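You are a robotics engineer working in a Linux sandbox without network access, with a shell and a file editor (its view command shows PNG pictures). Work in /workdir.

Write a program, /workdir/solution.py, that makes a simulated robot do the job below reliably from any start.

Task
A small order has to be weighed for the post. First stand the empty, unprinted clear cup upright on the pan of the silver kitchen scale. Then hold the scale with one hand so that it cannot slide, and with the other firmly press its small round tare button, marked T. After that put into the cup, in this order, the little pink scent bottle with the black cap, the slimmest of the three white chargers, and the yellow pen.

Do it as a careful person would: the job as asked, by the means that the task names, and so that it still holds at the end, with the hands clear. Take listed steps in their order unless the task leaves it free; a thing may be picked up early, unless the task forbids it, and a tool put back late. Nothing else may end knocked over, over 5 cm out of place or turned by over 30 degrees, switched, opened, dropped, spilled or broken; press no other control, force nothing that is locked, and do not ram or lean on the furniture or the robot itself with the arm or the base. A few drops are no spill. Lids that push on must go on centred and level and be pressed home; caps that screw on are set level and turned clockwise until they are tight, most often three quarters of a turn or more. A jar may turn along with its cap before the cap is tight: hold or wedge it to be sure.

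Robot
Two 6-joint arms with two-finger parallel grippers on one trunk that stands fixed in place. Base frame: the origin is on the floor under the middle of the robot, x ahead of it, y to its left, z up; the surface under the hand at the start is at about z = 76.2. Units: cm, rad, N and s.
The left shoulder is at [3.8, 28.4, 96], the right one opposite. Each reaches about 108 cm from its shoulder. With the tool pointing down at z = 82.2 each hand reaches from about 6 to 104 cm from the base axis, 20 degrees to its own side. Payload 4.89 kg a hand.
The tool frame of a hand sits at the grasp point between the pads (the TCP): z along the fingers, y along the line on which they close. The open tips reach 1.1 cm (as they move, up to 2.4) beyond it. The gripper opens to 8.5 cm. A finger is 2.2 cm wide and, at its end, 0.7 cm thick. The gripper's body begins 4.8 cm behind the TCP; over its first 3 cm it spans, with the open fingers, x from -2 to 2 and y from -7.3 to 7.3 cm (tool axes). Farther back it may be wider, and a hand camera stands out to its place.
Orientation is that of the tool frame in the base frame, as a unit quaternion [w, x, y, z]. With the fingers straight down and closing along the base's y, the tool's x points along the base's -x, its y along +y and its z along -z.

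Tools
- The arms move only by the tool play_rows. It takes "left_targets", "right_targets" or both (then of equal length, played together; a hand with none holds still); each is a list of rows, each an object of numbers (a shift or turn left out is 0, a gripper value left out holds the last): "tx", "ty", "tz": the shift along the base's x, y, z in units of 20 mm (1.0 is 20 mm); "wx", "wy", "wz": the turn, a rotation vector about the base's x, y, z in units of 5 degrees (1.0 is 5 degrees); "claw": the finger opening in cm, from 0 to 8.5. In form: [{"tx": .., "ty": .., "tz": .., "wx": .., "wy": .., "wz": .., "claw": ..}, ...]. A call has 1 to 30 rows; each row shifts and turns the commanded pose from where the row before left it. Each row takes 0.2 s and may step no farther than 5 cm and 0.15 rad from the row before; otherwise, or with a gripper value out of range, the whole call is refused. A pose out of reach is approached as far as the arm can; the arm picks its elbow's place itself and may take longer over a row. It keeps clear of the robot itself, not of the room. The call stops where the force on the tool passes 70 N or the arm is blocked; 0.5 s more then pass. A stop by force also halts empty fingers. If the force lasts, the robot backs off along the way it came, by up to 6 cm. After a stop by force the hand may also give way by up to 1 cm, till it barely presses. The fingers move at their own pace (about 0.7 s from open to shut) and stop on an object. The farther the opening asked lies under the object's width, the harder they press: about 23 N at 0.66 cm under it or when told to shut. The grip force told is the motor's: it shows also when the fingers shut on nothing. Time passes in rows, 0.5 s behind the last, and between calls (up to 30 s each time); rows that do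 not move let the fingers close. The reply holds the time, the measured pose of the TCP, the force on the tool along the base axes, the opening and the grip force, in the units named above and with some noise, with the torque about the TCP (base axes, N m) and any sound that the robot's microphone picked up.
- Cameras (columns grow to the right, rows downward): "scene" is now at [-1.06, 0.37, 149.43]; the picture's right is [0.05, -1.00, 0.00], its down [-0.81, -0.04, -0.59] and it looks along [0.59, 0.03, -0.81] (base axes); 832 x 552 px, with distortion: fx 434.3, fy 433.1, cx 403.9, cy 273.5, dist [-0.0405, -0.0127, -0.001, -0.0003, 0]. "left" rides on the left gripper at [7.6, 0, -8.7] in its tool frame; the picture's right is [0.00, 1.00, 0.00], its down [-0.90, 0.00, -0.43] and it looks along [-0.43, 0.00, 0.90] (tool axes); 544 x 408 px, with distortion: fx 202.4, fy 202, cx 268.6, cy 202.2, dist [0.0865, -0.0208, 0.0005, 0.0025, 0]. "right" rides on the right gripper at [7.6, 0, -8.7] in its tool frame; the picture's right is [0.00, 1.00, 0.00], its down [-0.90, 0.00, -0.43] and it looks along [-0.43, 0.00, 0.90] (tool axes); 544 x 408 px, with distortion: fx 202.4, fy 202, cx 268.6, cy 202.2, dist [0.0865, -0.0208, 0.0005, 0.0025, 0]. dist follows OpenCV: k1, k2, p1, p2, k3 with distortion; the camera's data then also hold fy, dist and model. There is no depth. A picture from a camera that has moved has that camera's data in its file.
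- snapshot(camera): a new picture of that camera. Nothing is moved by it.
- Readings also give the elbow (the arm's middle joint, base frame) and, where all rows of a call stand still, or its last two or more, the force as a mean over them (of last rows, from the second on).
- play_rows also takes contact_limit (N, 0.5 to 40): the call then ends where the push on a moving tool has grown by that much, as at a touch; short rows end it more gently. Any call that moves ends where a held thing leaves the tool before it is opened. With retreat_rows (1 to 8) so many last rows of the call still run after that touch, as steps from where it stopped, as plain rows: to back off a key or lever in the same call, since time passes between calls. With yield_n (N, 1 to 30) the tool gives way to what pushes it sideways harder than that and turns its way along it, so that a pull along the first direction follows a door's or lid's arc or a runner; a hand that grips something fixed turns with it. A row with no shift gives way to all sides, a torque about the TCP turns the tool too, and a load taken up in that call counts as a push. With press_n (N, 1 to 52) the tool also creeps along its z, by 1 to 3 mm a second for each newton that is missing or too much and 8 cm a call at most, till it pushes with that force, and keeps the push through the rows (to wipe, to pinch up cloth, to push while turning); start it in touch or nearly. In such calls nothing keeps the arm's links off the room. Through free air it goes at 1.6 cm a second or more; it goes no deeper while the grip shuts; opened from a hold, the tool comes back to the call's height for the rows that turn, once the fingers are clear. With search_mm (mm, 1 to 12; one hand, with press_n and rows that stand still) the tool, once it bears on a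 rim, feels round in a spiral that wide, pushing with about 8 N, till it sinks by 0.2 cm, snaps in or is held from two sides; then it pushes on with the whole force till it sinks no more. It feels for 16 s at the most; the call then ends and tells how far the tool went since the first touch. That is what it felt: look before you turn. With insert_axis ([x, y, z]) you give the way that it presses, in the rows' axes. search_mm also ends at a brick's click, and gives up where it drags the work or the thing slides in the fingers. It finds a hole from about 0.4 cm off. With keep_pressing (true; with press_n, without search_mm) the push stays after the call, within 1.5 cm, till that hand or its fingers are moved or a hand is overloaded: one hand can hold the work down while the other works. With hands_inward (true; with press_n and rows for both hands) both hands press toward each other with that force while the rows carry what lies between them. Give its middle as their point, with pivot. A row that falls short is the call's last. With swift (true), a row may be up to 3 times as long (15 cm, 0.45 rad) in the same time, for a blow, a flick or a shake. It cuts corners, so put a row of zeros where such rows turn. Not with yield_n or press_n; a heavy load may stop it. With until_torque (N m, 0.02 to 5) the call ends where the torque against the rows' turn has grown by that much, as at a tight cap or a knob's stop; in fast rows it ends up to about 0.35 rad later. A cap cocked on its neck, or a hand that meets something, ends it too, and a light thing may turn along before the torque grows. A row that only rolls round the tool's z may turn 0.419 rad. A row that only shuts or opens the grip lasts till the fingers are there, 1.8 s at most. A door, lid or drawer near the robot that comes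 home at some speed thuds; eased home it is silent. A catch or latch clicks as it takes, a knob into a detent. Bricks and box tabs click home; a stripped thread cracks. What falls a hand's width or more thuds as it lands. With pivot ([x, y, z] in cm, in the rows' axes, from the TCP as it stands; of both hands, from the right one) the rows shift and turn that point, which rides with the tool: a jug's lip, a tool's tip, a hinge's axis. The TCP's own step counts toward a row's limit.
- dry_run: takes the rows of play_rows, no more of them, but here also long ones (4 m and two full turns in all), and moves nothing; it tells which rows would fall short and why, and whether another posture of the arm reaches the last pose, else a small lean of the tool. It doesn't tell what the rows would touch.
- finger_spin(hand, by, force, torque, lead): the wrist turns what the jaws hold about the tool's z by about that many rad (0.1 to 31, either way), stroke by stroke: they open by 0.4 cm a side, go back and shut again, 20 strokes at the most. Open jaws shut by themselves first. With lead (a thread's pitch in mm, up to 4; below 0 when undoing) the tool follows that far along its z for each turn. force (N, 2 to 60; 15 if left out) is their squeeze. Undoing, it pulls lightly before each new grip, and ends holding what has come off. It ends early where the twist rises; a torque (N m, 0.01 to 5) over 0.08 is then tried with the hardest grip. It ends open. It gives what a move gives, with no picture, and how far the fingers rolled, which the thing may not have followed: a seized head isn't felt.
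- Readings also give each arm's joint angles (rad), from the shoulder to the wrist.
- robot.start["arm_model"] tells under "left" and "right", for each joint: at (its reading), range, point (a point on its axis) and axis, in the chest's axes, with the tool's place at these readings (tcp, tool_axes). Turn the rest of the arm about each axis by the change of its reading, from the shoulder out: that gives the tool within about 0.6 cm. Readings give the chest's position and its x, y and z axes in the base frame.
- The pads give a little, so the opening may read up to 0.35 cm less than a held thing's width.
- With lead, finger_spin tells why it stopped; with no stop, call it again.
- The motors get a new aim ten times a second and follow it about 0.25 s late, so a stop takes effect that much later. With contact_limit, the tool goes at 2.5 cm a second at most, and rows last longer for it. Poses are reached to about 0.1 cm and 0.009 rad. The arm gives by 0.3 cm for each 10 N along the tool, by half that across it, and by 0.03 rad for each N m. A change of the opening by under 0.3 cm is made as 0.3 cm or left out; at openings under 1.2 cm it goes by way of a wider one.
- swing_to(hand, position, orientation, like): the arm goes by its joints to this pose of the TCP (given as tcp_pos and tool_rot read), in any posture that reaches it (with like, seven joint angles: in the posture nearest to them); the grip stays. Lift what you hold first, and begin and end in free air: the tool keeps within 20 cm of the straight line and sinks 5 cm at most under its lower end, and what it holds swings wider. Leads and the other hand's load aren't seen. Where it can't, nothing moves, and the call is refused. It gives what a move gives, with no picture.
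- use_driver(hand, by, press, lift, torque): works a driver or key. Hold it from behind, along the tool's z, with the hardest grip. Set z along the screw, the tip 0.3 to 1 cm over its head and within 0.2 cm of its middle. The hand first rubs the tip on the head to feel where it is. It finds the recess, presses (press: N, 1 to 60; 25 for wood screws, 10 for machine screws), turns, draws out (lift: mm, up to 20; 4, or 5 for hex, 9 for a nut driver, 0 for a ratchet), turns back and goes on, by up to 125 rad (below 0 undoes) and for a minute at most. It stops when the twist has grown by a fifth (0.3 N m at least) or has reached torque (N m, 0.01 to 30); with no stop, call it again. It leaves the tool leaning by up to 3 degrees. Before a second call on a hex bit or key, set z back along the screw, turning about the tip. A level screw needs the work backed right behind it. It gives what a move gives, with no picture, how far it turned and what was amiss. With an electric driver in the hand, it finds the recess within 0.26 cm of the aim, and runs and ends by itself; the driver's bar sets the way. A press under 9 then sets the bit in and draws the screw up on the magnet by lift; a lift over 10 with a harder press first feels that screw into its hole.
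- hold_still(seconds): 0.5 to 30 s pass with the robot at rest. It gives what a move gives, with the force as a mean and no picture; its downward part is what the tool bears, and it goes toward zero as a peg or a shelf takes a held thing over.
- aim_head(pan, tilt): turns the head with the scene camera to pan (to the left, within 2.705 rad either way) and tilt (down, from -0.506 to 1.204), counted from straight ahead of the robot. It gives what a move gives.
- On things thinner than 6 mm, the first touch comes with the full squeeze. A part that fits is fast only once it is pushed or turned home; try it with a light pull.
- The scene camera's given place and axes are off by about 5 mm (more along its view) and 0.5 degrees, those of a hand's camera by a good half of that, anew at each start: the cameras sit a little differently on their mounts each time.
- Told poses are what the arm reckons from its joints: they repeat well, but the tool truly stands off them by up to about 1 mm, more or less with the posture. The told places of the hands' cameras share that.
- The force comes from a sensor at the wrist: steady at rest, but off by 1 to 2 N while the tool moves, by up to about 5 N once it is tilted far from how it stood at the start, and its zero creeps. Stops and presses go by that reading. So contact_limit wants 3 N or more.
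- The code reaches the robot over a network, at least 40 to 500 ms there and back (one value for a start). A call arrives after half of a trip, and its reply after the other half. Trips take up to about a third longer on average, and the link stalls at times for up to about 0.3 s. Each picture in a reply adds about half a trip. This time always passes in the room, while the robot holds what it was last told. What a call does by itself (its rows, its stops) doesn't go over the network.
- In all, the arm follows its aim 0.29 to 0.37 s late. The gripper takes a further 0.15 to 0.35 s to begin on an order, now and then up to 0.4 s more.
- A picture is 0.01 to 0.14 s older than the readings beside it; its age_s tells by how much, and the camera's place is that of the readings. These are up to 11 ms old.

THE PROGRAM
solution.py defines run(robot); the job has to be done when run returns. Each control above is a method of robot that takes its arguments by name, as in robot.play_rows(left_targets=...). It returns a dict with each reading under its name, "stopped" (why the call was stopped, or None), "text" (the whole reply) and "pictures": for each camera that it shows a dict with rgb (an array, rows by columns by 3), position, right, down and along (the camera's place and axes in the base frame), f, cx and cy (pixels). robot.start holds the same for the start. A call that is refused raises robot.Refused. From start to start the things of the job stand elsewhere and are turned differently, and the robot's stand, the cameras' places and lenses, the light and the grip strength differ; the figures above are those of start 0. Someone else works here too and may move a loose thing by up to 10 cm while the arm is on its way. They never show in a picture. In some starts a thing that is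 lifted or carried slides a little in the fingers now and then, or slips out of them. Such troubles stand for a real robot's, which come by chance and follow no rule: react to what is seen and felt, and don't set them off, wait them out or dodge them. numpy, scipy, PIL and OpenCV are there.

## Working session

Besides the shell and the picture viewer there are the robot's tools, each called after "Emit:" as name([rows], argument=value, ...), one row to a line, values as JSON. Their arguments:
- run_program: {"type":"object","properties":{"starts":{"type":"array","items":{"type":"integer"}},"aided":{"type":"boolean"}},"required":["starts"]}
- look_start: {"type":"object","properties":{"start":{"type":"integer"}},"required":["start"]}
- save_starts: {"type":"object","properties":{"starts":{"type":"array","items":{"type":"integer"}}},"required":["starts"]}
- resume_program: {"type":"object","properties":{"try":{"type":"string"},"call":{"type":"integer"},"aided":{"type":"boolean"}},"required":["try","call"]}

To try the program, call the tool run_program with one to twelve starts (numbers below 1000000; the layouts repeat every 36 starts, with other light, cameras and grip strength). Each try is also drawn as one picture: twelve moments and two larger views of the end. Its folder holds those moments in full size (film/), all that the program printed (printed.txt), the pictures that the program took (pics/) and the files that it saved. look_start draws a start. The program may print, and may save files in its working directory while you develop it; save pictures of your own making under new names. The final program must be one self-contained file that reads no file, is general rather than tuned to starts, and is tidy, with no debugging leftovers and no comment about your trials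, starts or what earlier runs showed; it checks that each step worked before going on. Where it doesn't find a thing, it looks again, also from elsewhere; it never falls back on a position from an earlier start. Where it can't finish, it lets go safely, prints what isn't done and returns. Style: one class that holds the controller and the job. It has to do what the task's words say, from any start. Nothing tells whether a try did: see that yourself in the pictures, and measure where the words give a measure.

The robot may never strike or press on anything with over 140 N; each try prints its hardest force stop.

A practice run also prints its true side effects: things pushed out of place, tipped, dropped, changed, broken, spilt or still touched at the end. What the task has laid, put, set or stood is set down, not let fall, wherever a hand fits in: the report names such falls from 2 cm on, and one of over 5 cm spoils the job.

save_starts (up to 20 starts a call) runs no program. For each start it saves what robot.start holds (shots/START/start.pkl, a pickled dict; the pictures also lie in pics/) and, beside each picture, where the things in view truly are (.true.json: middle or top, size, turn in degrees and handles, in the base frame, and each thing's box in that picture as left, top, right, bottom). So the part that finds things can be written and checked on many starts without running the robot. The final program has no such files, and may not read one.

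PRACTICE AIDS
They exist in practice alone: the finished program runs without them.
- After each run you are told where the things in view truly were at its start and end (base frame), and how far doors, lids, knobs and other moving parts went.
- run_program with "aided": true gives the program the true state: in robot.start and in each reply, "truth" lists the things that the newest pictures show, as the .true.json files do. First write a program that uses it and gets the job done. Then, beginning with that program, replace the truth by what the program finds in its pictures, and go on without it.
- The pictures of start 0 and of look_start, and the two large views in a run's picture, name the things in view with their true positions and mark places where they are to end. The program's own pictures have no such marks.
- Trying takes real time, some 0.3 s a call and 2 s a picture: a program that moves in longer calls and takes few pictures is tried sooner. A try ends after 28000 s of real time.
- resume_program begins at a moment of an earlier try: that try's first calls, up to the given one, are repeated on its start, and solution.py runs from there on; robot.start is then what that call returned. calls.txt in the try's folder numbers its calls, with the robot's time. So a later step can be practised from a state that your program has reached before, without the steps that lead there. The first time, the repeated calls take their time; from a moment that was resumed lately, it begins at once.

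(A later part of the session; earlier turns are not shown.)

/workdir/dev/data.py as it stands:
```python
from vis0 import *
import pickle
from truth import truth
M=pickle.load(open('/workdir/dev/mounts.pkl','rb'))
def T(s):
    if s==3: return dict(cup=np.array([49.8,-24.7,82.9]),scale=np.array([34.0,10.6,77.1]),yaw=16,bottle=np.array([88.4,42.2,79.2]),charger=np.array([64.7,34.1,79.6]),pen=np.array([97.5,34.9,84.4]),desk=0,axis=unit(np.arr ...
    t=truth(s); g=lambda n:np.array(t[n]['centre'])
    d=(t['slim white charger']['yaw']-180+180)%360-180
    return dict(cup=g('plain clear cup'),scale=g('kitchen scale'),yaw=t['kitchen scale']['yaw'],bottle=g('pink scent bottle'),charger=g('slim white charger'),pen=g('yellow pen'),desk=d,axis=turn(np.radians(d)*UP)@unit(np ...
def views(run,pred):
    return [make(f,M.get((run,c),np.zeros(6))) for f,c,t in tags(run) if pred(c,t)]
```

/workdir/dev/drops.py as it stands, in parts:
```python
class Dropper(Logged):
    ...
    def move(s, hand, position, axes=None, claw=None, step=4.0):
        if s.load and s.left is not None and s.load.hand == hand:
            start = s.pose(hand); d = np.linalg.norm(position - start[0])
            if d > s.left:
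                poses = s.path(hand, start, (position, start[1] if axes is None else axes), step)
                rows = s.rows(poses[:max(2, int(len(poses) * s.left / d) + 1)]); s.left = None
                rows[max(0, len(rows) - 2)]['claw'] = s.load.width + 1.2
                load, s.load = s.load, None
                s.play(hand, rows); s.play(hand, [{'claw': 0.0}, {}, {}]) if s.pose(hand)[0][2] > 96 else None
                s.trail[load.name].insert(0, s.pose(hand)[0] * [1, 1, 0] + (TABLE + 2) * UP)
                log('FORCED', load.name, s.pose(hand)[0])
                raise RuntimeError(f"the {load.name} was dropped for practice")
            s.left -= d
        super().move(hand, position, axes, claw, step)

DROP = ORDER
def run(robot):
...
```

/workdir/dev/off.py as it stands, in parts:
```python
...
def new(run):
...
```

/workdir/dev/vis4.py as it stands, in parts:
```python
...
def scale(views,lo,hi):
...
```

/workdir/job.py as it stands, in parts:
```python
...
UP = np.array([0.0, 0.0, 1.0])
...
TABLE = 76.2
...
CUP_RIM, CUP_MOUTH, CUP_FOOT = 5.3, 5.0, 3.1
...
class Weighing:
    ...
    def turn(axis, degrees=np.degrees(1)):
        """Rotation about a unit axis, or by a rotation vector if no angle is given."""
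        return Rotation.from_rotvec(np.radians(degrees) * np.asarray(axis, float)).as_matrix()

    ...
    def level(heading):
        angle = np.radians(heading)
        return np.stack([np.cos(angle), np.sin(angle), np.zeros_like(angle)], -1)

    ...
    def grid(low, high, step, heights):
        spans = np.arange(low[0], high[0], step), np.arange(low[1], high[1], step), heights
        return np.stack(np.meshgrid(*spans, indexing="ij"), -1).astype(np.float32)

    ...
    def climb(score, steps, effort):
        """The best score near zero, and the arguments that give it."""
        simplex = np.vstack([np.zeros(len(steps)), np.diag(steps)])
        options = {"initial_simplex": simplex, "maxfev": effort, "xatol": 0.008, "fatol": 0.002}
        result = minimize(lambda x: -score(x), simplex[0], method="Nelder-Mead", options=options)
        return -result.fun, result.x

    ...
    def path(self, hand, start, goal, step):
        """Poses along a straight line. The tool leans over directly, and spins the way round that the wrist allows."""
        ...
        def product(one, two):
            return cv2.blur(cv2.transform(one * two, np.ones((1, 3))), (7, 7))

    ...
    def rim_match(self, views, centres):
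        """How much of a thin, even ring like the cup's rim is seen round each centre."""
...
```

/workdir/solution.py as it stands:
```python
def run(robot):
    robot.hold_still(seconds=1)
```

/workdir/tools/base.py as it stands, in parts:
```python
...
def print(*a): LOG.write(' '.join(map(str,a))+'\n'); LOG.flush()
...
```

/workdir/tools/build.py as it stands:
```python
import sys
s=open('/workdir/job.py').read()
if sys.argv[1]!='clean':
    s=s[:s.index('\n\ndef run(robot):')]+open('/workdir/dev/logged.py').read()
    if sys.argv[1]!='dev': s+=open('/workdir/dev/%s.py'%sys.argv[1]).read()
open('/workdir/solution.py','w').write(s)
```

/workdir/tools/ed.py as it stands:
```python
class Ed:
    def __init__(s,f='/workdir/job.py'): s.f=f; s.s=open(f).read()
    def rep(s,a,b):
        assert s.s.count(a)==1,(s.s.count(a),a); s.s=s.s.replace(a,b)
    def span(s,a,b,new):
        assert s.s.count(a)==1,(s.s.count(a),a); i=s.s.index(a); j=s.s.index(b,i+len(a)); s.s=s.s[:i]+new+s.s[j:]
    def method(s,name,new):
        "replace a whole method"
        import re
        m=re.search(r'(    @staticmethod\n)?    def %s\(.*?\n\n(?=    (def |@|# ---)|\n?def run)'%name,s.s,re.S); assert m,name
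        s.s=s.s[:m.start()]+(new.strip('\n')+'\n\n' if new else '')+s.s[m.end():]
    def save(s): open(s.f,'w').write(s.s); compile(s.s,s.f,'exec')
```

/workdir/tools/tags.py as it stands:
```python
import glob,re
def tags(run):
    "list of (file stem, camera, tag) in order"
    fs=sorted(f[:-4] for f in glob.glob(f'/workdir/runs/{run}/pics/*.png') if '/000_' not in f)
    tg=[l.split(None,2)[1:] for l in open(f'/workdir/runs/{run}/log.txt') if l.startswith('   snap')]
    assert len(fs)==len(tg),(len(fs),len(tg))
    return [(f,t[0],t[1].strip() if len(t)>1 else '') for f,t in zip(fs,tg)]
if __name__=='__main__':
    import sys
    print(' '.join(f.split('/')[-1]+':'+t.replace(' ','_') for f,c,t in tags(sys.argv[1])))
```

View /workdir/view/a.png

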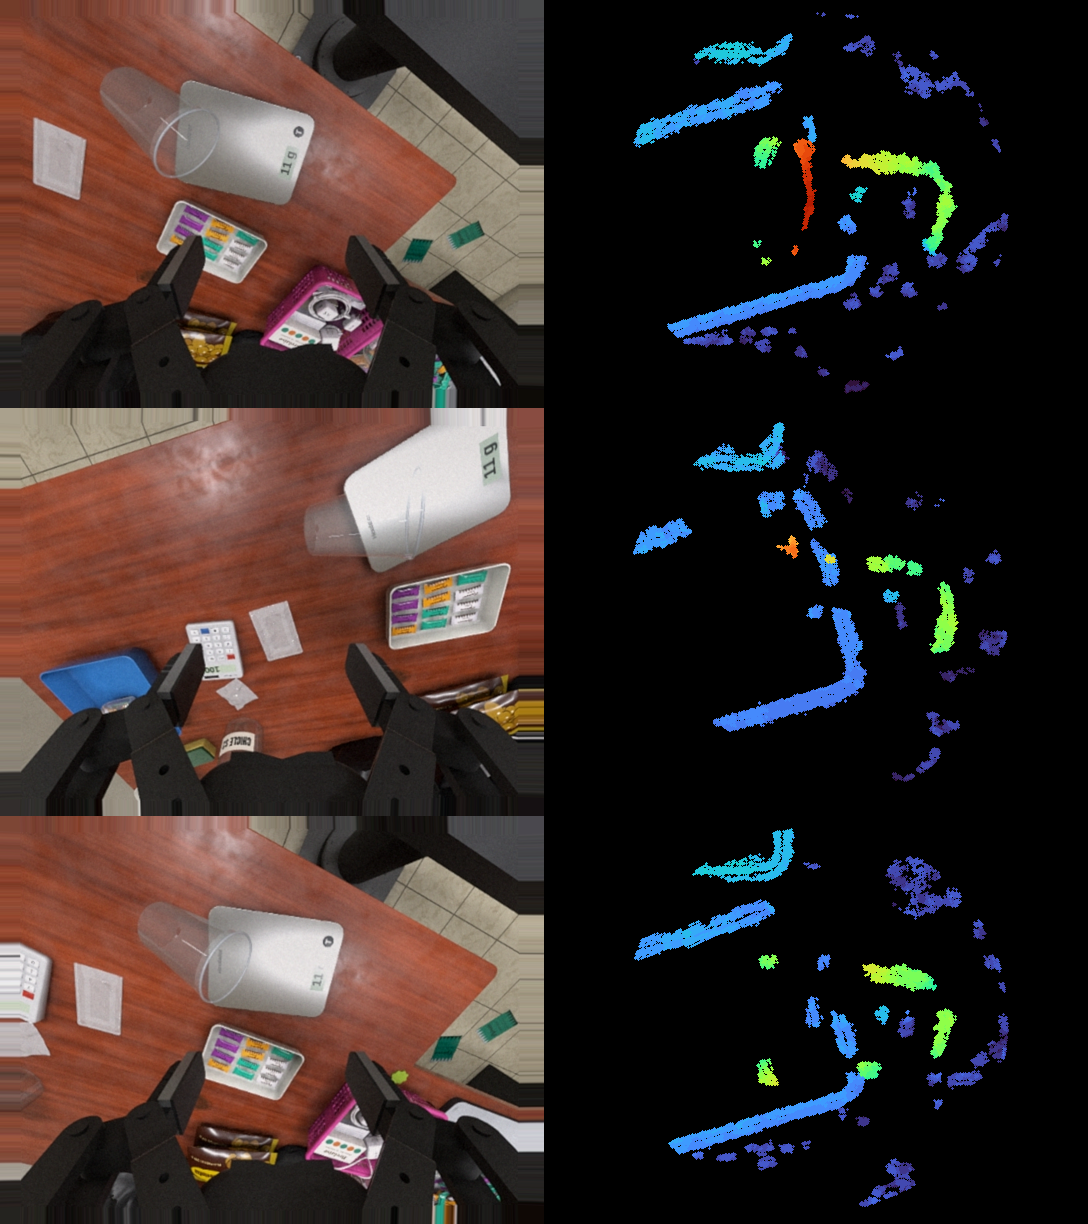

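```bash
cd /workdir && export OMP_NUM_THREADS=1 OPENBLAS_NUM_THREADS=1; cat > dev/e3.py <<'E'
import sys; sys.path.insert(0,'tools')
from ed import Ed
e=Ed()
e.rep('def rim_match(self, views, centres):','def rim_match(self, views, centres, axes):')
e.rep('''CUP_RIM * self.level(np.arange(0, 360, 7.5)))''','''CUP_RIM * self.level(np.arange(0, 360, 7.5)) @ axes.T)''')
e.rep('self.rim_match(views, chunk) for','self.rim_match(views, chunk, np.eye(3)) for')
e.rep('(centres[index] + x @ free)[None])[0]','(centres[index] + x @ free)[None], np.eye(3))[0]')
e.rep('''    def detect_scales(self''','''    def detect_fallen_cups(self, views, place):
        """Cups that lie on their side, on the table or partly on the scale."""
        def refine(centre, axes):
            def shifted(change):
                return centre + change[:3], axes @ self.turn(np.r_[change[3:], 0] / CUP_RIM)

            score, change = self.climb(lambda x: self.rim_match(views, shifted(x)[0][None], shifted(x)[1])[0],
                                       np.full(5, 0.5), 250)
            return Record(score=score, centre=shifted(change)[0], axes=shifted(change)[1])

        spots, seeds = self.grid(place - 12, place + 12, 0.5, [TABLE]).reshape(-1, 3), []
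        for heading, (lean, height) in itertools.product(range(0, 360, 10), ((81, 5.25), (74, 6.7), (67, 8.2))):
            axes = self.turn(self.level(heading), lean)
            scores = self.rim_match(views, spots + height * UP, axes)
            seeds.append((scores.max(), spots[scores.argmax()] + height * UP, axes))
        return [refine(*seed[1:]) for seed in sorted(seeds, key=lambda seed: -seed[0])[:12]]

    def detect_scales(self''')
e.save()
E
python dev/e3.py; cat > dev/t32.py <<'E'
from off import *
J=new('022_start1120')
ims=[]
for n in map(int,sys.argv[1:]):
    V=[J.v(k) for k in (n,n+1,n+2)]; t=time.time()
    F=sorted(J.detect_fallen_cups(V,np.array([43.,-30,76]) if n not in (43,46) else np.array([66.,10,76])),key=lambda f:-f.score)
    print(n,'%.0fs'%(time.time()-t),' | '.join('%.2f %s %s'%(f.score,f.centre.round(1),f.axes[:,2]) for f in F[:12:2]),flush=True)
E
(python dev/t32.py 30 33 36 43 > view/o1.txt & python dev/t32.py 39 52 71 14 > view/o2.txt; wait); cat view/o1.txt view/o2.txt
```

```text
30 10s 0.50 [ 42.9 -27.2  84.8] [0.05 0.91 0.41] | 0.50 [ 52.6 -20.   83.8] [0.88 0.   0.48] | 0.48 [ 52.3 -20.4  84.2] [0.88 0.   0.48] | 0.30 [ 42.8 -27.8  84.6] [-0.36 -0.86  0.36] | 0.27 [ 33.4 -24.9  81.8] [0.93 0.34 0.13] | 0.21 [ 43.  -27.9  83.1] [0.12 0.94 0.31]
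33 9s 0.53 [ 53.4 -20.9  82.4] [ 0.9  -0.    0.44] | 0.48 [ 52.4 -18.3  84.5] [ 0.91 -0.01  0.42] | 0.39 [ 32.6 -24.2  82. ] [0.94 0.3  0.14] | 0.32 [ 53.1 -23.8  84.4] [0.92 0.12 0.36] | 0.30 [ 55.5 -23.9  83. ] [0.88 0.4  0.26] | 0.27 [ 54.3 -24.4  84.2] [0.89 0.32 0.31]
36 9s 0.47 [ 53.9 -22.2  82.1] [0.92 0.04 0.4 ] | 0.38 [ 53.2 -23.8  84.6] [0.94 0.11 0.32] | 0.36 [ 54.4 -20.8  82.4] [ 0.95 -0.1   0.31] | 0.33 [ 54.6 -22.9  82.7] [0.96 0.15 0.25] | 0.27 [ 53.3 -23.8  81.6] [0.75 0.6  0.27] | 0.24 [ 54.  -27.4  82.8] [0.17 0.94 0.28]
43 8s 0.58 [61.6  5.6 84.3] [ 0.01 -0.93  0.36] | 0.51 [57.6  4.8 82.4] [ 0.01 -0.93  0.36] | 0.35 [58.   5.8 83.3] [-0.1  -0.95  0.3 ] | 0.32 [76.9 18.1 84.6] [0.77 0.47 0.43] | 0.30 [59.5 10.5 81.5] [ 0.02 -0.99  0.16] | 0.27 [64.2 20.4 82.9] [0.76 0.59 0.27]
39 9s 0.40 [ 42.8 -26.9  84.3] [0.05 0.92 0.4 ] | 0.40 [ 42.8 -26.9  84.2] [0.05 0.92 0.4 ] | 0.40 [ 42.8 -27.1  84.4] [0.05 0.92 0.4 ] | 0.37 [ 34.1 -29.   81.5] [0.95 0.28 0.12] | 0.32 [ 34.  -30.5  84.3] [0.92 0.27 0.28] | 0.24 [ 32.9 -26.3  82.5] [0.93 0.22 0.3 ]
52 9s 0.52 [ 52.6 -20.   83.9] [0.89 0.01 0.46] | 0.47 [ 52.  -18.3  84.9] [0.89 0.01 0.45] | 0.28 [ 54.5 -20.3  83. ] [0.95 0.17 0.27] | 0.28 [ 54.3 -18.4  83.1] [0.97 0.02 0.26] | 0.24 [ 43.8 -31.   83.1] [ 0.31 -0.93  0.2 ] | 0.22 [ 41.7 -31.   83.1] [ 0.19 -0.94  0.28]
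71 9s 0.51 [ 52.7 -19.2  84.3] [ 0.91 -0.    0.41] | 0.38 [ 42.9 -27.2  84.8] [0.05 0.91 0.41] | 0.36 [ 53.2 -19.2  84. ] [0.94 0.01 0.34] | 0.32 [ 34.5 -25.7  81.9] [-0.95 -0.28  0.15] | 0.31 [ 54.1 -21.1  82.9] [ 0.95 -0.01  0.3 ] | 0.21 [ 44.5 -30.9  81.7] [ 0.33 -0.93  0.14]
14 10s 0.49 [ 51.9 -20.1  84.7] [0.88 0.01 0.48] | 0.34 [ 34.2 -26.9  81.5] [0.95 0.28 0.11] | 0.28 [ 53.7 -20.9  84.5] [0.92 0.23 0.31] | 0.27 [ 53.1 -18.7  84.6] [ 0.93 -0.1   0.34] | 0.27 [ 43.1 -30.2  83.2] [ 0.28 -0.93  0.23] | 0.22 [ 54.  -18.4  84.1] [ 0.88 -0.29  0.37]
```

```bash
cd /workdir && python - <<'E'
import sys; sys.path.insert(0,'tools')
from ed import Ed
e=Ed()
e.method('detect_fallen_cups','')
e.rep('def rim_match(self, views, centres, axes):','def rim_match(self, views, centres):')
e.rep('''CUP_RIM * self.level(np.arange(0, 360, 7.5)) @ axes.T)''','''CUP_RIM * self.level(np.arange(0, 360, 7.5)))''')
e.rep('self.rim_match(views, chunk, np.eye(3)) for','self.rim_match(views, chunk) for')
e.rep('(centres[index] + x @ free)[None], np.eye(3))[0]','(centres[index] + x @ free)[None])[0]')
e.save()
E
diff dev/job_ctx6.py job.py | grep -c '^[<>]'; sed -i 's/^DROP = ORDER/DROP = (CUP, BOTTLE, CHARGER)/' dev/drops.py; sed -i "s/s.play(hand, rows); s.play/s.play(hand, rows); s.play/" dev/drops.py; python tools/build.py drops
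```

```text
113
```

Emit:
run_program(starts=[1124,1125,1126,1127,1128,1129,1130,1131], aided=true)

```text
start 1124: the program ran to its end; ended at 3537 s after 1501 calls; force stops 0; side effects: gum teal was pushed out of place; basket was pushed out of place; vitamin box was pushed out of place; gum white was pushed out of place; gum orange was pushed out of place; coil was pushed out of place; picture: runs/024_start1124/film.png
truly, at the start (base frame, cm): plain clear cup middle [34.9, -28.2, 82.9], turned 98.0 degrees; kitchen scale pan top [30.6, 7.6, 78.0], turned 57.0 degrees; kitchen scale middle [32.1, 6.6, 77.1], turned 57.0 degrees; kitchen scale tare button middle [42.3, 6.6, 78.1], slid to -0.0 (shut 0.0, open 0.2); pink scent bottle middle [83.4, 37.2, 79.2], turned -90.0 degrees; slim white charger middle [59.7, 29.1, 79.6], turned 180.0 degrees; yellow pen middle [92.5, 29.9, 84.4], turned -91.0 degrees; spray button middle [80.7, 32.0, 98.0], slid to -0.0 (shut 0.0, open 0.6); gum packet middle [52.7, -17.9, 76.9], turned -93.0 degrees; gum packet middle [55.6, -17.9, 76.9], turned -92.0 degrees; gum packet middle [52.7, -12.0, 76.9], turned -81.0 degrees; gum packet middle [55.6, -12.0, 76.9], turned -83.0 degrees; gum packet middle [58.5, -17.9, 76.9], turned -97.0 degrees; white gum tray middle [57.0, -12.0, 77.7], turned -90.0 degrees; gum packet middle [58.5, -12.0, 76.9], turned -92.0 degrees; gum packet middle [61.4, -17.9, 76.9], turned -94.0 degrees
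truly, at the end (base frame, cm): plain clear cup middle [30.3, 7.8, 84.7], turned 92.0 degrees; kitchen scale middle [32.1, 6.6, 77.1], turned 57.0 degrees; kitchen scale tare button middle [42.3, 6.6, 78.1], slid to -0.0 (shut 0.0, open 0.2); slim white charger middle [56.7, 19.5, 79.4], turned -168.0 degrees; yellow pen middle [92.5, 29.9, 84.4], turned -91.0 degrees; big mostly teal gum bag middle [65.0, 44.2, 82.5], turned -90.0 degrees; gum packet middle [66.1, 62.5, 82.3], turned -62.0 degrees; calculator middle [57.0, -58.0, 77.2], turned -98.0 degrees; flat empty bag middle [56.1, -44.0, 76.4]; gum packet middle [69.2, 61.0, 82.5], turned -72.0 degrees; gum packet middle [63.3, 59.0, 78.3], turned 150.0 degrees; gum packet middle [68.3, 62.6, 82.0], turned 170.0 degrees; gum packet middle [62.8, 64.2, 79.5], turned -74.0 degrees; gum packet middle [68.0, 61.9, 81.2], turned 140.0 degrees; gum packet middle [65.7, 64.2, 80.3], turned 118.0 degrees; gum packet middle [61.1, 65.5, 78.3], turned -159.0 degrees
truly, parts that move: kitchen scale tare button slides from 0 (shut) to 2 (open) mm: -0 at the start, -0 to -0 on the way, -0 at the end; spray button slides from 0 (shut) to 6 (open) mm: -0 at the start, -0 to -0 on the way, -0 at the end
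Could not yet stand the cup on the scale: the clear cup was dropped for practice.
Could not yet put the pink scent bottle into the cup: the pink scent bottle was dropped for practice.
Could not yet put the pink scent bottle into the cup: the pink scent bottle has moved.
Could not yet put the pink scent bottle into the cup: the pink scent bottle has moved.
Could not yet put the pink scent bottle into the cup: the pink scent bottle has moved.
Could not yet put the slim white charger into the cup: the slim white charger has moved.
Could not yet put the slim white charger into the cup: something is in the way at the slim white charger.
Could not yet put the slim white charger into the cup: something is in the way at the slim white charger.
Could not yet put the slim white charger into the cup: the slim white charger is nowhere to be seen.
Not done: put the slim white charger into the cup; put the yellow pen into the cup.

start 1125: the program ran to its end; ended at 710 s after 400 calls; force stops 0; side effects: cup high tipped; picture: runs/024_start1125/film.png
truly, at the start (base frame, cm): plain clear cup middle [38.7, -35.1, 82.9], turned -32.0 degrees; kitchen scale pan top [38.1, -8.5, 78.0], turned 10.0 degrees; kitchen scale middle [38.4, -10.3, 77.1], turned 10.0 degrees; kitchen scale tare button middle [45.3, -17.9, 78.1], slid to -0.0 (shut 0.0, open 0.2); pink scent bottle middle [83.4, 37.2, 79.2], turned -90.0 degrees; slim white charger middle [59.7, 29.1, 79.6], turned 180.0 degrees; yellow pen middle [92.5, 29.9, 84.4], turned -91.0 degrees; spray button middle [80.7, 32.0, 98.0], slid to -0.0 (shut 0.0, open 0.6); small white charger middle [59.3, 20.4, 80.5], turned 80.0 degrees; long coiled cable middle [58.5, 20.0, 80.0], turned -90.0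 degrees; narrow coiled cable middle [53.7, 22.5, 78.4], turned 90.0 degrees; big white charger middle [66.5, 25.8, 81.2], turned -149.0 degrees; vitamin box middle [70.0, 17.2, 81.4], turned -93.0 degrees; gum packet middle [58.4, -17.9, 76.9], turned -97.0 degrees; gum packet middle [61.3, -17.9, 76.9], turned -94.0 degrees; magenta basket middle [62.7, 21.4, 79.9], turned -90.0 degrees
truly, at the end (base frame, cm): plain clear cup middle [37.2, -19.1, 82.3], turned 0.0 degrees; kitchen scale pan top [38.1, -8.5, 78.0], turned 10.0 degrees; kitchen scale middle [38.4, -10.3, 77.1], turned 10.0 degrees; kitchen scale tare button middle [45.3, -17.9, 78.1], slid to -0.0 (shut 0.0, open 0.2); pink scent bottle middle [83.4, 37.2, 79.2], turned -90.0 degrees; slim white charger middle [59.7, 29.1, 79.6], turned 180.0 degrees; yellow pen middle [92.5, 29.9, 84.4], turned -91.0 degrees; big mostly teal gum bag middle [65.1, 44.1, 82.5], turned -90.0 degrees; gum packet middle [66.2, 62.5, 82.3], turned -62.0 degrees; calculator middle [57.0, -58.0, 77.2], turned -98.0 degrees; flat empty bag middle [56.1, -44.0, 76.4]; gum packet middle [69.2, 61.0, 82.5], turned -72.0 degrees; gum packet middle [63.3, 59.0, 78.3], turned 150.0 degrees; gum packet middle [68.3, 62.6, 82.0], turned 170.0 degrees; gum packet middle [62.9, 64.2, 79.5], turned -74.0 degrees; gum packet middle [68.1, 61.9, 81.2], turned 140.0 degrees
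truly, parts that move: kitchen scale tare button slides from 0 (shut) to 2 (open) mm: -0 at the start, -0 to -0 on the way, -0 at the end; spray button slides from 0 (shut) to 6 (open) mm: -0 at the start, -0 to -0 on the way, -0 at the end
Could not yet stand the cup on the scale: the clear cup was dropped for practice.
Could not yet stand the cup on the scale: the clear cup is nowhere to be seen.
Not done: stand the cup on the scale; tare the scale; put the pink scent bottle into the cup; put the slim white charger into the cup; put the yellow pen into the cup.

start 1126: the program ran to its end; ended at 698 s after 285 calls; force stops 0; side effects: scent vial/cap was dropped, not set down; picture: runs/024_start1126/film.png
truly, at the start (base frame, cm): 
truly, at the end (base frame, cm): plain clear cup middle [30.1, 6.8, 84.7], turned -105.0 degrees; kitchen scale middle [31.8, 6.6, 77.1], turned 80.0 degrees; kitchen scale tare button middle [41.2, 10.5, 78.1], slid to -0.0 (shut 0.0, open 0.2); pink scent bottle middle [80.4, 31.2, 77.5], turned -89.0 degrees; slim white charger middle [59.7, 24.1, 79.6], turned -180.0 degrees; yellow pen middle [92.5, 24.7, 84.4], turned -87.0 degrees; gum packet middle [66.1, 57.5, 82.3], turned -62.0 degrees; gum packet middle [62.8, 59.2, 79.5], turned -74.0 degrees; gum packet middle [69.2, 56.0, 82.5], turned -72.0 degrees; flat empty bag middle [56.1, -49.0, 76.4]; gum packet middle [65.7, 59.2, 80.3], turned 118.0 degrees; gum packet middle [63.3, 54.0, 78.3], turned 150.0 degrees; gum packet middle [68.0, 56.9, 81.2], turned 140.0 degrees; gum packet middle [61.1, 60.5, 78.3], turned -159.0 degrees; big mostly teal gum bag middle [65.0, 39.2, 82.5], turned -90.0 degrees; gum packet middle [58.8, 64.1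, 78.3], turned 177.0 degrees
truly, parts that move: kitchen scale tare button slides from 0 (shut) to 2 (open) mm: -0 at the start, -0 to -0 on the way, -0 at the end; spray button slides from 0 (shut) to 6 (open) mm: -0 at the start, -0 to -0 on the way, -0 at the end
Could not yet stand the cup on the scale: the clear cup was dropped for practice.
Could not yet put the pink scent bottle into the cup: the pink scent bottle was dropped for practice.
Could not yet put the pink scent bottle into the cup: the left hand did not get where it was sent.
Could not yet put the pink scent bottle into the cup: something is in the way at the pink scent bottle.
Could not yet put the pink scent bottle into the cup: something is in the way at the pink scent bottle.
Could not yet put the pink scent bottle into the cup: something is in the way at the pink scent bottle.
Could not yet put the pink scent bottle into the cup: something is in the way at the pink scent bottle.
Not done: put the pink scent bottle into the cup; put the slim white charger into the cup; put the yellow pen into the cup.

start 1127: the program ran to its end; ended at 587 s after 281 calls; force stops 0; side effects: scent vial/cap was dropped, not set down; picture: runs/024_start1127/film.png
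truly, at the start (base frame, cm): plain clear cup middle [26.9, -31.1, 82.9], turned 28.0 degrees; kitchen scale pan top [32.1, 1.2, 78.0], turned 101.0 degrees; kitchen scale middle [33.9, 1.5, 77.1], turned 101.0 degrees; kitchen scale tare button middle [41.3, 8.5, 78.1], slid to -0.0 (shut 0.0, open 0.2); pink scent bottle middle [83.4, 37.2, 79.2], turned -90.0 degrees; slim white charger middle [59.7, 29.1, 79.6], turned 180.0 degrees; yellow pen middle [92.5, 29.9, 84.4], turned -91.0 degrees; spray button middle [80.7, 32.0, 98.0], slid to -0.0 (shut 0.0, open 0.6); small white charger middle [59.3, 20.4, 80.5], turned 80.0 degrees; long coiled cable middle [58.5, 20.0, 80.0], turned -90.0 degrees; big white charger middle [66.5, 25.9, 81.2], turned -149.0 degrees; narrow coiled cable middle [53.7, 22.5, 78.4], turned 90.0 degrees; charger cable plug middle [70.1, 28.0, 81.2], turned -149.0 degrees; black mouse middle [57.2, 35.1, 78.0], turned -87.0 degrees; flat white case middle [54.4, 22.8, 77.3], turned -90.0 degrees; magenta basket middle [62.7, 21.4, 79.9], turned -90.0 degrees
truly, at the end (base frame, cm): plain clear cup middle [31.0, 2.0, 84.7], turned 66.0 degrees; kitchen scale pan top [32.1, 1.2, 78.0], turned 101.0 degrees; kitchen scale middle [33.9, 1.5, 77.1], turned 101.0 degrees; kitchen scale tare button middle [41.3, 8.5, 78.1], slid to -0.0 (shut 0.0, open 0.2); pink scent bottle middle [54.1, 7.8, 77.5], turned -102.0 degrees; slim white charger middle [31.0, 1.9, 79.4], turned 140.0 degrees; yellow pen middle [31.1, 1.2, 85.2], turned -156.0 degrees; big mostly teal gum bag middle [65.0, 44.2, 82.5], turned -90.0 degrees; gum packet middle [66.1, 62.5, 82.3], turned -62.0 degrees; calculator middle [57.0, -58.0, 77.2], turned -98.0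 degrees; flat empty bag middle [56.1, -44.0, 76.4]; gum packet middle [69.2, 61.0, 82.5], turned -72.0 degrees; gum packet middle [63.3, 59.0, 78.3], turned 150.0 degrees; gum packet middle [62.8, 64.2, 79.5], turned -74.0 degrees; gum packet middle [68.0, 61.9, 81.2], turned 140.0 degrees; gum packet middle [65.7, 64.2, 80.3], turned 118.0 degrees
truly, parts that move: kitchen scale tare button slides from 0 (shut) to 2 (open) mm: -0 at the start, -0 to -0 on the way, -0 at the end; spray button slides from 0 (shut) to 6 (open) mm: -0 at the start, -0 to -0 on the way, -0 at the end
Could not yet stand the cup on the scale: the clear cup was dropped for practice.
Could not yet put the pink scent bottle into the cup: the pink scent bottle was dropped for practice.
The order is weighed.

start 1128: the program ran to its end; ended at 724 s after 393 calls; force stops 0; side effects: scent vial/cap was dropped, not set down; picture: runs/024_start1128/film.png
truly, at the start (base frame, cm): plain clear cup middle [38.3, -45.3, 82.9], turned -174.0 degrees; kitchen scale pan top [32.2, -5.0, 78.0], turned -104.0 degrees; kitchen scale middle [30.5, -4.6, 77.1], turned -104.0 degrees; kitchen scale tare button middle [20.8, -7.9, 78.1], slid to -0.0 (shut 0.0, open 0.2); pink scent bottle middle [83.4, 37.2, 79.2], turned -90.0 degrees; slim white charger middle [59.7, 29.1, 79.6], turned 180.0 degrees; yellow pen middle [92.5, 29.9, 84.4], turned -91.0 degrees; small white charger middle [59.3, 20.4, 80.5], turned 80.0 degrees; long coiled cable middle [58.5, 20.0, 80.0], turned -90.0 degrees; spray button middle [80.7, 32.0, 98.0], slid to -0.0 (shut 0.0, open 0.6); narrow coiled cable middle [53.7, 22.5, 78.4], turned 90.0 degrees; vitamin box middle [70.0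, 17.2, 81.4], turned -93.0 degrees; silver tin middle [60.4, 17.8, 77.9], turned -90.0 degrees; magenta basket middle [62.7, 21.4, 79.9], turned -90.0 degrees; big white charger middle [66.5, 25.9, 81.2], turned -149.0 degrees; flat white case middle [54.4, 22.8, 77.3], turned -90.0 degrees
truly, at the end (base frame, cm): plain clear cup middle [32.4, -4.8, 84.7], turned -175.0 degrees; kitchen scale middle [30.5, -4.6, 77.1], turned -104.0 degrees; kitchen scale tare button middle [20.8, -7.9, 78.1], slid to -0.0 (shut 0.0, open 0.2); pink scent bottle middle [77.8, 29.0, 77.5], turned 38.0 degrees; slim white charger middle [59.7, 29.1, 79.6], turned 180.0 degrees; yellow pen middle [92.5, 29.9, 84.4], turned -91.0 degrees; big mostly teal gum bag middle [65.0, 44.2, 82.5], turned -90.0 degrees; gum packet middle [66.1, 62.5, 82.3], turned -62.0 degrees; calculator middle [57.0, -58.0, 77.2], turned -98.0 degrees; flat empty bag middle [56.1, -44.0, 76.4]; gum packet middle [69.2, 61.0, 82.5], turned -72.0 degrees; gum packet middle [63.3, 59.0, 78.3], turned 150.0 degrees; gum packet middle [62.8, 64.2, 79.5], turned -74.0 degrees; gum packet middle [68.3, 62.6, 82.0], turned 170.0 degrees; gum packet middle [68.0, 61.9, 81.2], turned 140.0 degrees; gum packet middle [65.7, 64.2, 80.3], turned 118.0 degrees
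truly, parts that move: kitchen scale tare button slides from 0 (shut) to 2 (open) mm: -0 at the start, -0 to -0 on the way, -0 at the end; spray button slides from 0 (shut) to 6 (open) mm: -0 at the start, -0 to -0 on the way, -0 at the end
Could not yet stand the cup on the scale: the clear cup was dropped for practice.
Could not yet put the pink scent bottle into the cup: the pink scent bottle was dropped for practice.
Could not yet put the pink scent bottle into the cup: the pink scent bottle is nowhere to be seen.
Not done: put the pink scent bottle into the cup; put the slim white charger into the cup; put the yellow pen into the cup.

start 1129: the program ran to its end; ended at 929 s after 395 calls; force stops 0; side effects: scent vial/cap was dropped, not set down; picture: runs/024_start1129/film.png
truly, at the start (base frame, cm): plain clear cup middle [30.6, -32.8, 82.9], turned -104.0 degrees; kitchen scale pan top [29.6, -8.8, 78.0], turned 147.0 degrees; kitchen scale middle [30.6, -7.3, 77.1], turned 147.0 degrees; kitchen scale tare button middle [30.7, 2.9, 78.1], slid to -0.0 (shut 0.0, open 0.2); pink scent bottle middle [83.4, 32.2, 79.2], turned -90.0 degrees; slim white charger middle [59.7, 24.1, 79.6], turned 180.0 degrees; yellow pen middle [92.5, 24.9, 84.4], turned -91.0 degrees; spray button middle [80.7, 27.0, 98.0], slid to -0.0 (shut 0.0, open 0.6); small white charger middle [59.3, 15.4, 80.5], turned 80.0 degrees; long coiled cable middle [58.5, 15.0, 80.0], turned -90.0 degrees; narrow coiled cable middle [53.7, 17.5, 78.4], turned 90.0 degrees; big white charger middle [66.5, 20.8, 81.2], turned -149.0 degrees; flat white case middle [54.4, 17.8, 77.3], turned -90.0 degrees; magenta basket middle [62.7, 16.4, 79.9], turned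 -90.0 degrees; charger cable plug middle [70.1, 23.0, 81.2], turned -149.0 degrees; silver tin middle [60.4, 12.8, 77.9], turned -90.0 degrees
truly, at the end (base frame, cm): plain clear cup middle [29.5, -9.1, 84.7], turned -102.0 degrees; kitchen scale pan top [29.6, -8.8, 78.0], turned 147.0 degrees; kitchen scale middle [30.6, -7.3, 77.1], turned 147.0 degrees; kitchen scale tare button middle [30.7, 2.9, 78.1], slid to -0.0 (shut 0.0, open 0.2); pink scent bottle middle [31.3, -8.0, 81.4], turned -78.0 degrees; slim white charger middle [29.3, -9.6, 79.4], turned -48.0 degrees; yellow pen middle [30.1, -9.7, 86.4], turned -159.0 degrees; gum packet middle [66.2, 57.5, 82.3], turned -62.0 degrees; gum packet middle [62.9, 59.2, 79.5], turned -74.0 degrees; gum packet middle [69.2, 56.0, 82.5], turned -72.0 degrees; flat empty bag middle [56.1, -49.0, 76.4]; gum packet middle [65.7, 59.2, 80.3], turned 118.0 degrees; gum packet middle [63.3, 54.0, 78.3], turned 150.0 degrees; gum packet middle [68.1, 56.9, 81.2], turned 140.0 degrees; gum packet middle [61.1, 60.5, 78.3], turned -159.0 degrees; big mostly teal gum bag middle [65.0, 39.1, 82.5], turned -90.0 degrees
truly, parts that move: kitchen scale tare button slides from 0 (shut) to 2 (open) mm: -0 at the start, -0 to -0 on the way, -0 at the end; spray button slides from 0 (shut) to 6 (open) mm: -0 at the start, -0 to -0 on the way, -0 at the end
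Could not yet stand the cup on the scale: the clear cup was dropped for practice.
Could not yet put the pink scent bottle into the cup: the pink scent bottle was dropped for practice.
Could not yet put the slim white charger into the cup: the slim white charger was dropped for practice.
The order is weighed.

start 1130: the program ran to its end; ended at 760 s after 356 calls; force stops 0; side effects: scent vial/cap was dropped, not set down; picture: runs/024_start1130/film.png
truly, at the start (base frame, cm): plain clear cup middle [42.9, -37.0, 82.9], turned -59.0 degrees; kitchen scale pan top [37.5, 7.2, 78.0], turned 26.0 degrees; kitchen scale middle [38.3, 5.6, 77.1], turned 26.0 degrees; kitchen scale tare button middle [47.0, 0.3, 78.1], slid to -0.0 (shut 0.0, open 0.2); pink scent bottle middle [88.4, 37.2, 79.2], turned -90.0 degrees; slim white charger middle [64.7, 29.1, 79.6], turned 180.0 degrees; yellow pen middle [97.5, 29.9, 84.4], turned -91.0 degrees; spray button middle [85.7, 32.0, 98.0], slid to -0.0 (shut 0.0, open 0.6); big mostly teal gum bag middle [70.0, 44.2, 82.5], turned -90.0 degrees; big white charger middle [71.5, 25.9, 81.2], turned -149.0 degrees; charger cable plug middle [75.1, 28.0, 81.2], turned -149.0 degrees; black mouse middle [62.2, 35.1, 78.0], turned -87.0 degrees; short coiled cable middle [72.7, 27.2, 79.2], turned -50.0 degrees; small white charger middle [64.3, 20.4, 80.5], turned 80.0 degrees; mixed gum bag middle [80.3, 45.0, 80.8], turned -90.0 degrees; purple power bank middle [69.8, 27.2, 77.6], turned -90.0 degrees
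truly, at the end (base frame, cm): plain clear cup middle [37.4, 7.3, 84.7], turned -60.0 degrees; kitchen scale middle [38.3, 5.6, 77.1], turned 26.0 degrees; kitchen scale tare button middle [47.0, 0.3, 78.1], slid to -0.0 (shut 0.0, open 0.2); pink scent bottle middle [64.6, 12.8, 80.4], turned 89.0 degrees; slim white charger middle [64.8, 29.6, 79.6], turned 179.0 degrees; yellow pen middle [97.5, 29.9, 84.4], turned -91.0 degrees; big mostly teal gum bag middle [70.0, 44.2, 82.5], turned -90.0 degrees; calculator middle [62.0, -58.0, 77.2], turned -98.0 degrees; flat empty bag middle [61.1, -44.0, 76.4]; gum packet middle [71.1, 62.5, 82.3], turned -62.0 degrees; gum packet middle [68.3, 59.0, 78.3], turned 150.0 degrees; gum packet middle [67.8, 64.2, 79.5], turned -74.0 degrees; gum packet middle [74.2, 61.0, 82.5], turned -72.0 degrees; gum packet middle [66.1, 65.5, 78.3], turned -159.0 degrees; gum packet middle [73.3, 62.6, 82.0], turned 170.0 degrees; black mouse middle [62.2, 35.1, 78.0], turned -87.0 degrees
truly, parts that move: kitchen scale tare button slides from 0 (shut) to 2 (open) mm: -0 at the start, -0 to -0 on the way, -0 at the end; spray button slides from 0 (shut) to 6 (open) mm: -0 at the start, -0 to -0 on the way, -0 at the end
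Could not yet stand the cup on the scale: the clear cup was dropped for practice.
Could not yet stand the cup on the scale: the cup has moved.
Could not yet put the pink scent bottle into the cup: the pink scent bottle was dropped for practice.
Could not yet put the pink scent bottle into the cup: something is in the way at the pink scent bottle.
Could not yet put the pink scent bottle into the cup: something is in the way at the pink scent bottle.
Could not yet put the pink scent bottle into the cup: something is in the way at the pink scent bottle.
Could not yet put the pink scent bottle into the cup: something is in the way at the pink scent bottle.
Could not yet put the pink scent bottle into the cup: something is in the way at the pink scent bottle.
Not done: put the pink scent bottle into the cup; put the slim white charger into the cup; put the yellow pen into the cup.

start 1131: the program ran to its end; ended at 715 s after 420 calls; force stops 0; side effects: cup high tipped; picture: runs/024_start1131/film.png
truly, at the start (base frame, cm): plain clear cup middle [32.0, -30.9, 82.9], turned 93.0 degrees; kitchen scale pan top [38.1, -1.9, 78.0], turned 172.0 degrees; kitchen scale middle [38.3, -0.1, 77.1], turned 172.0 degrees; kitchen scale tare button middle [34.0, 9.1, 78.1], slid to -0.0 (shut 0.0, open 0.2); pink scent bottle middle [83.4, 32.2, 79.2], turned -90.0 degrees; slim white charger middle [59.7, 24.1, 79.6], turned 180.0 degrees; yellow pen middle [92.5, 24.9, 84.4], turned -91.0 degrees; spray button middle [80.7, 27.0, 98.0], slid to -0.0 (shut 0.0, open 0.6); big white charger middle [66.5, 20.8, 81.2], turned -149.0 degrees; gum packet middle [52.6, -22.9, 76.9], turned -93.0 degrees; gum packet middle [52.6, -17.0, 76.9], turned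 -81.0 degrees; small white charger middle [59.3, 15.4, 80.5], turned 80.0 degrees; gum packet middle [55.5, -22.9, 76.9], turned -92.0 degrees; gum packet middle [55.5, -17.0, 76.9], turned -83.0 degrees; long coiled cable middle [58.5, 15.0, 80.0], turned -90.0 degrees; white gum tray middle [57.0, -17.0, 77.7], turned -90.0 degrees
truly, at the end (base frame, cm): plain clear cup middle [33.2, -21.5, 80.6], turned 71.0 degrees; kitchen scale pan top [38.1, -1.9, 78.0], turned 172.0 degrees; kitchen scale middle [38.3, -0.1, 77.1], turned 172.0 degrees; kitchen scale tare button middle [34.0, 9.1, 78.1], slid to -0.0 (shut 0.0, open 0.2); pink scent bottle middle [83.4, 32.2, 79.2], turned -90.0 degrees; slim white charger middle [59.7, 24.1, 79.6], turned 180.0 degrees; yellow pen middle [92.5, 24.9, 84.4], turned -91.0 degrees; gum packet middle [66.2, 57.5, 82.3], turned -62.0 degrees; gum packet middle [62.9, 59.2, 79.5], turned -74.0 degrees; gum packet middle [69.2, 56.0, 82.5], turned -72.0 degrees; flat empty bag middle [56.1, -49.0, 76.4]; gum packet middle [68.3, 57.6, 82.0], turned 170.0 degrees; gum packet middle [65.7, 59.2, 80.3], turned 118.0 degrees; gum packet middle [63.3, 54.0, 78.3], turned 150.0 degrees; gum packet middle [68.1, 56.9, 81.2], turned 140.0 degrees; gum packet middle [61.1, 60.5, 78.3], turned -159.0 degrees
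truly, parts that move: kitchen scale tare button slides from 0 (shut) to 2 (open) mm: -0 at the start, -0 to -0 on the way, -0 at the end; spray button slides from 0 (shut) to 6 (open) mm: -0 at the start, -0 to -0 on the way, -0 at the end
Could not yet stand the cup on the scale: the clear cup was dropped for practice.
Could not yet stand the cup on the scale: the clear cup is nowhere to be seen.
Not done: stand the cup on the scale; tare the scale; put the pink scent bottle into the cup; put the slim white charger into the cup; put the yellow pen into the cup.
```

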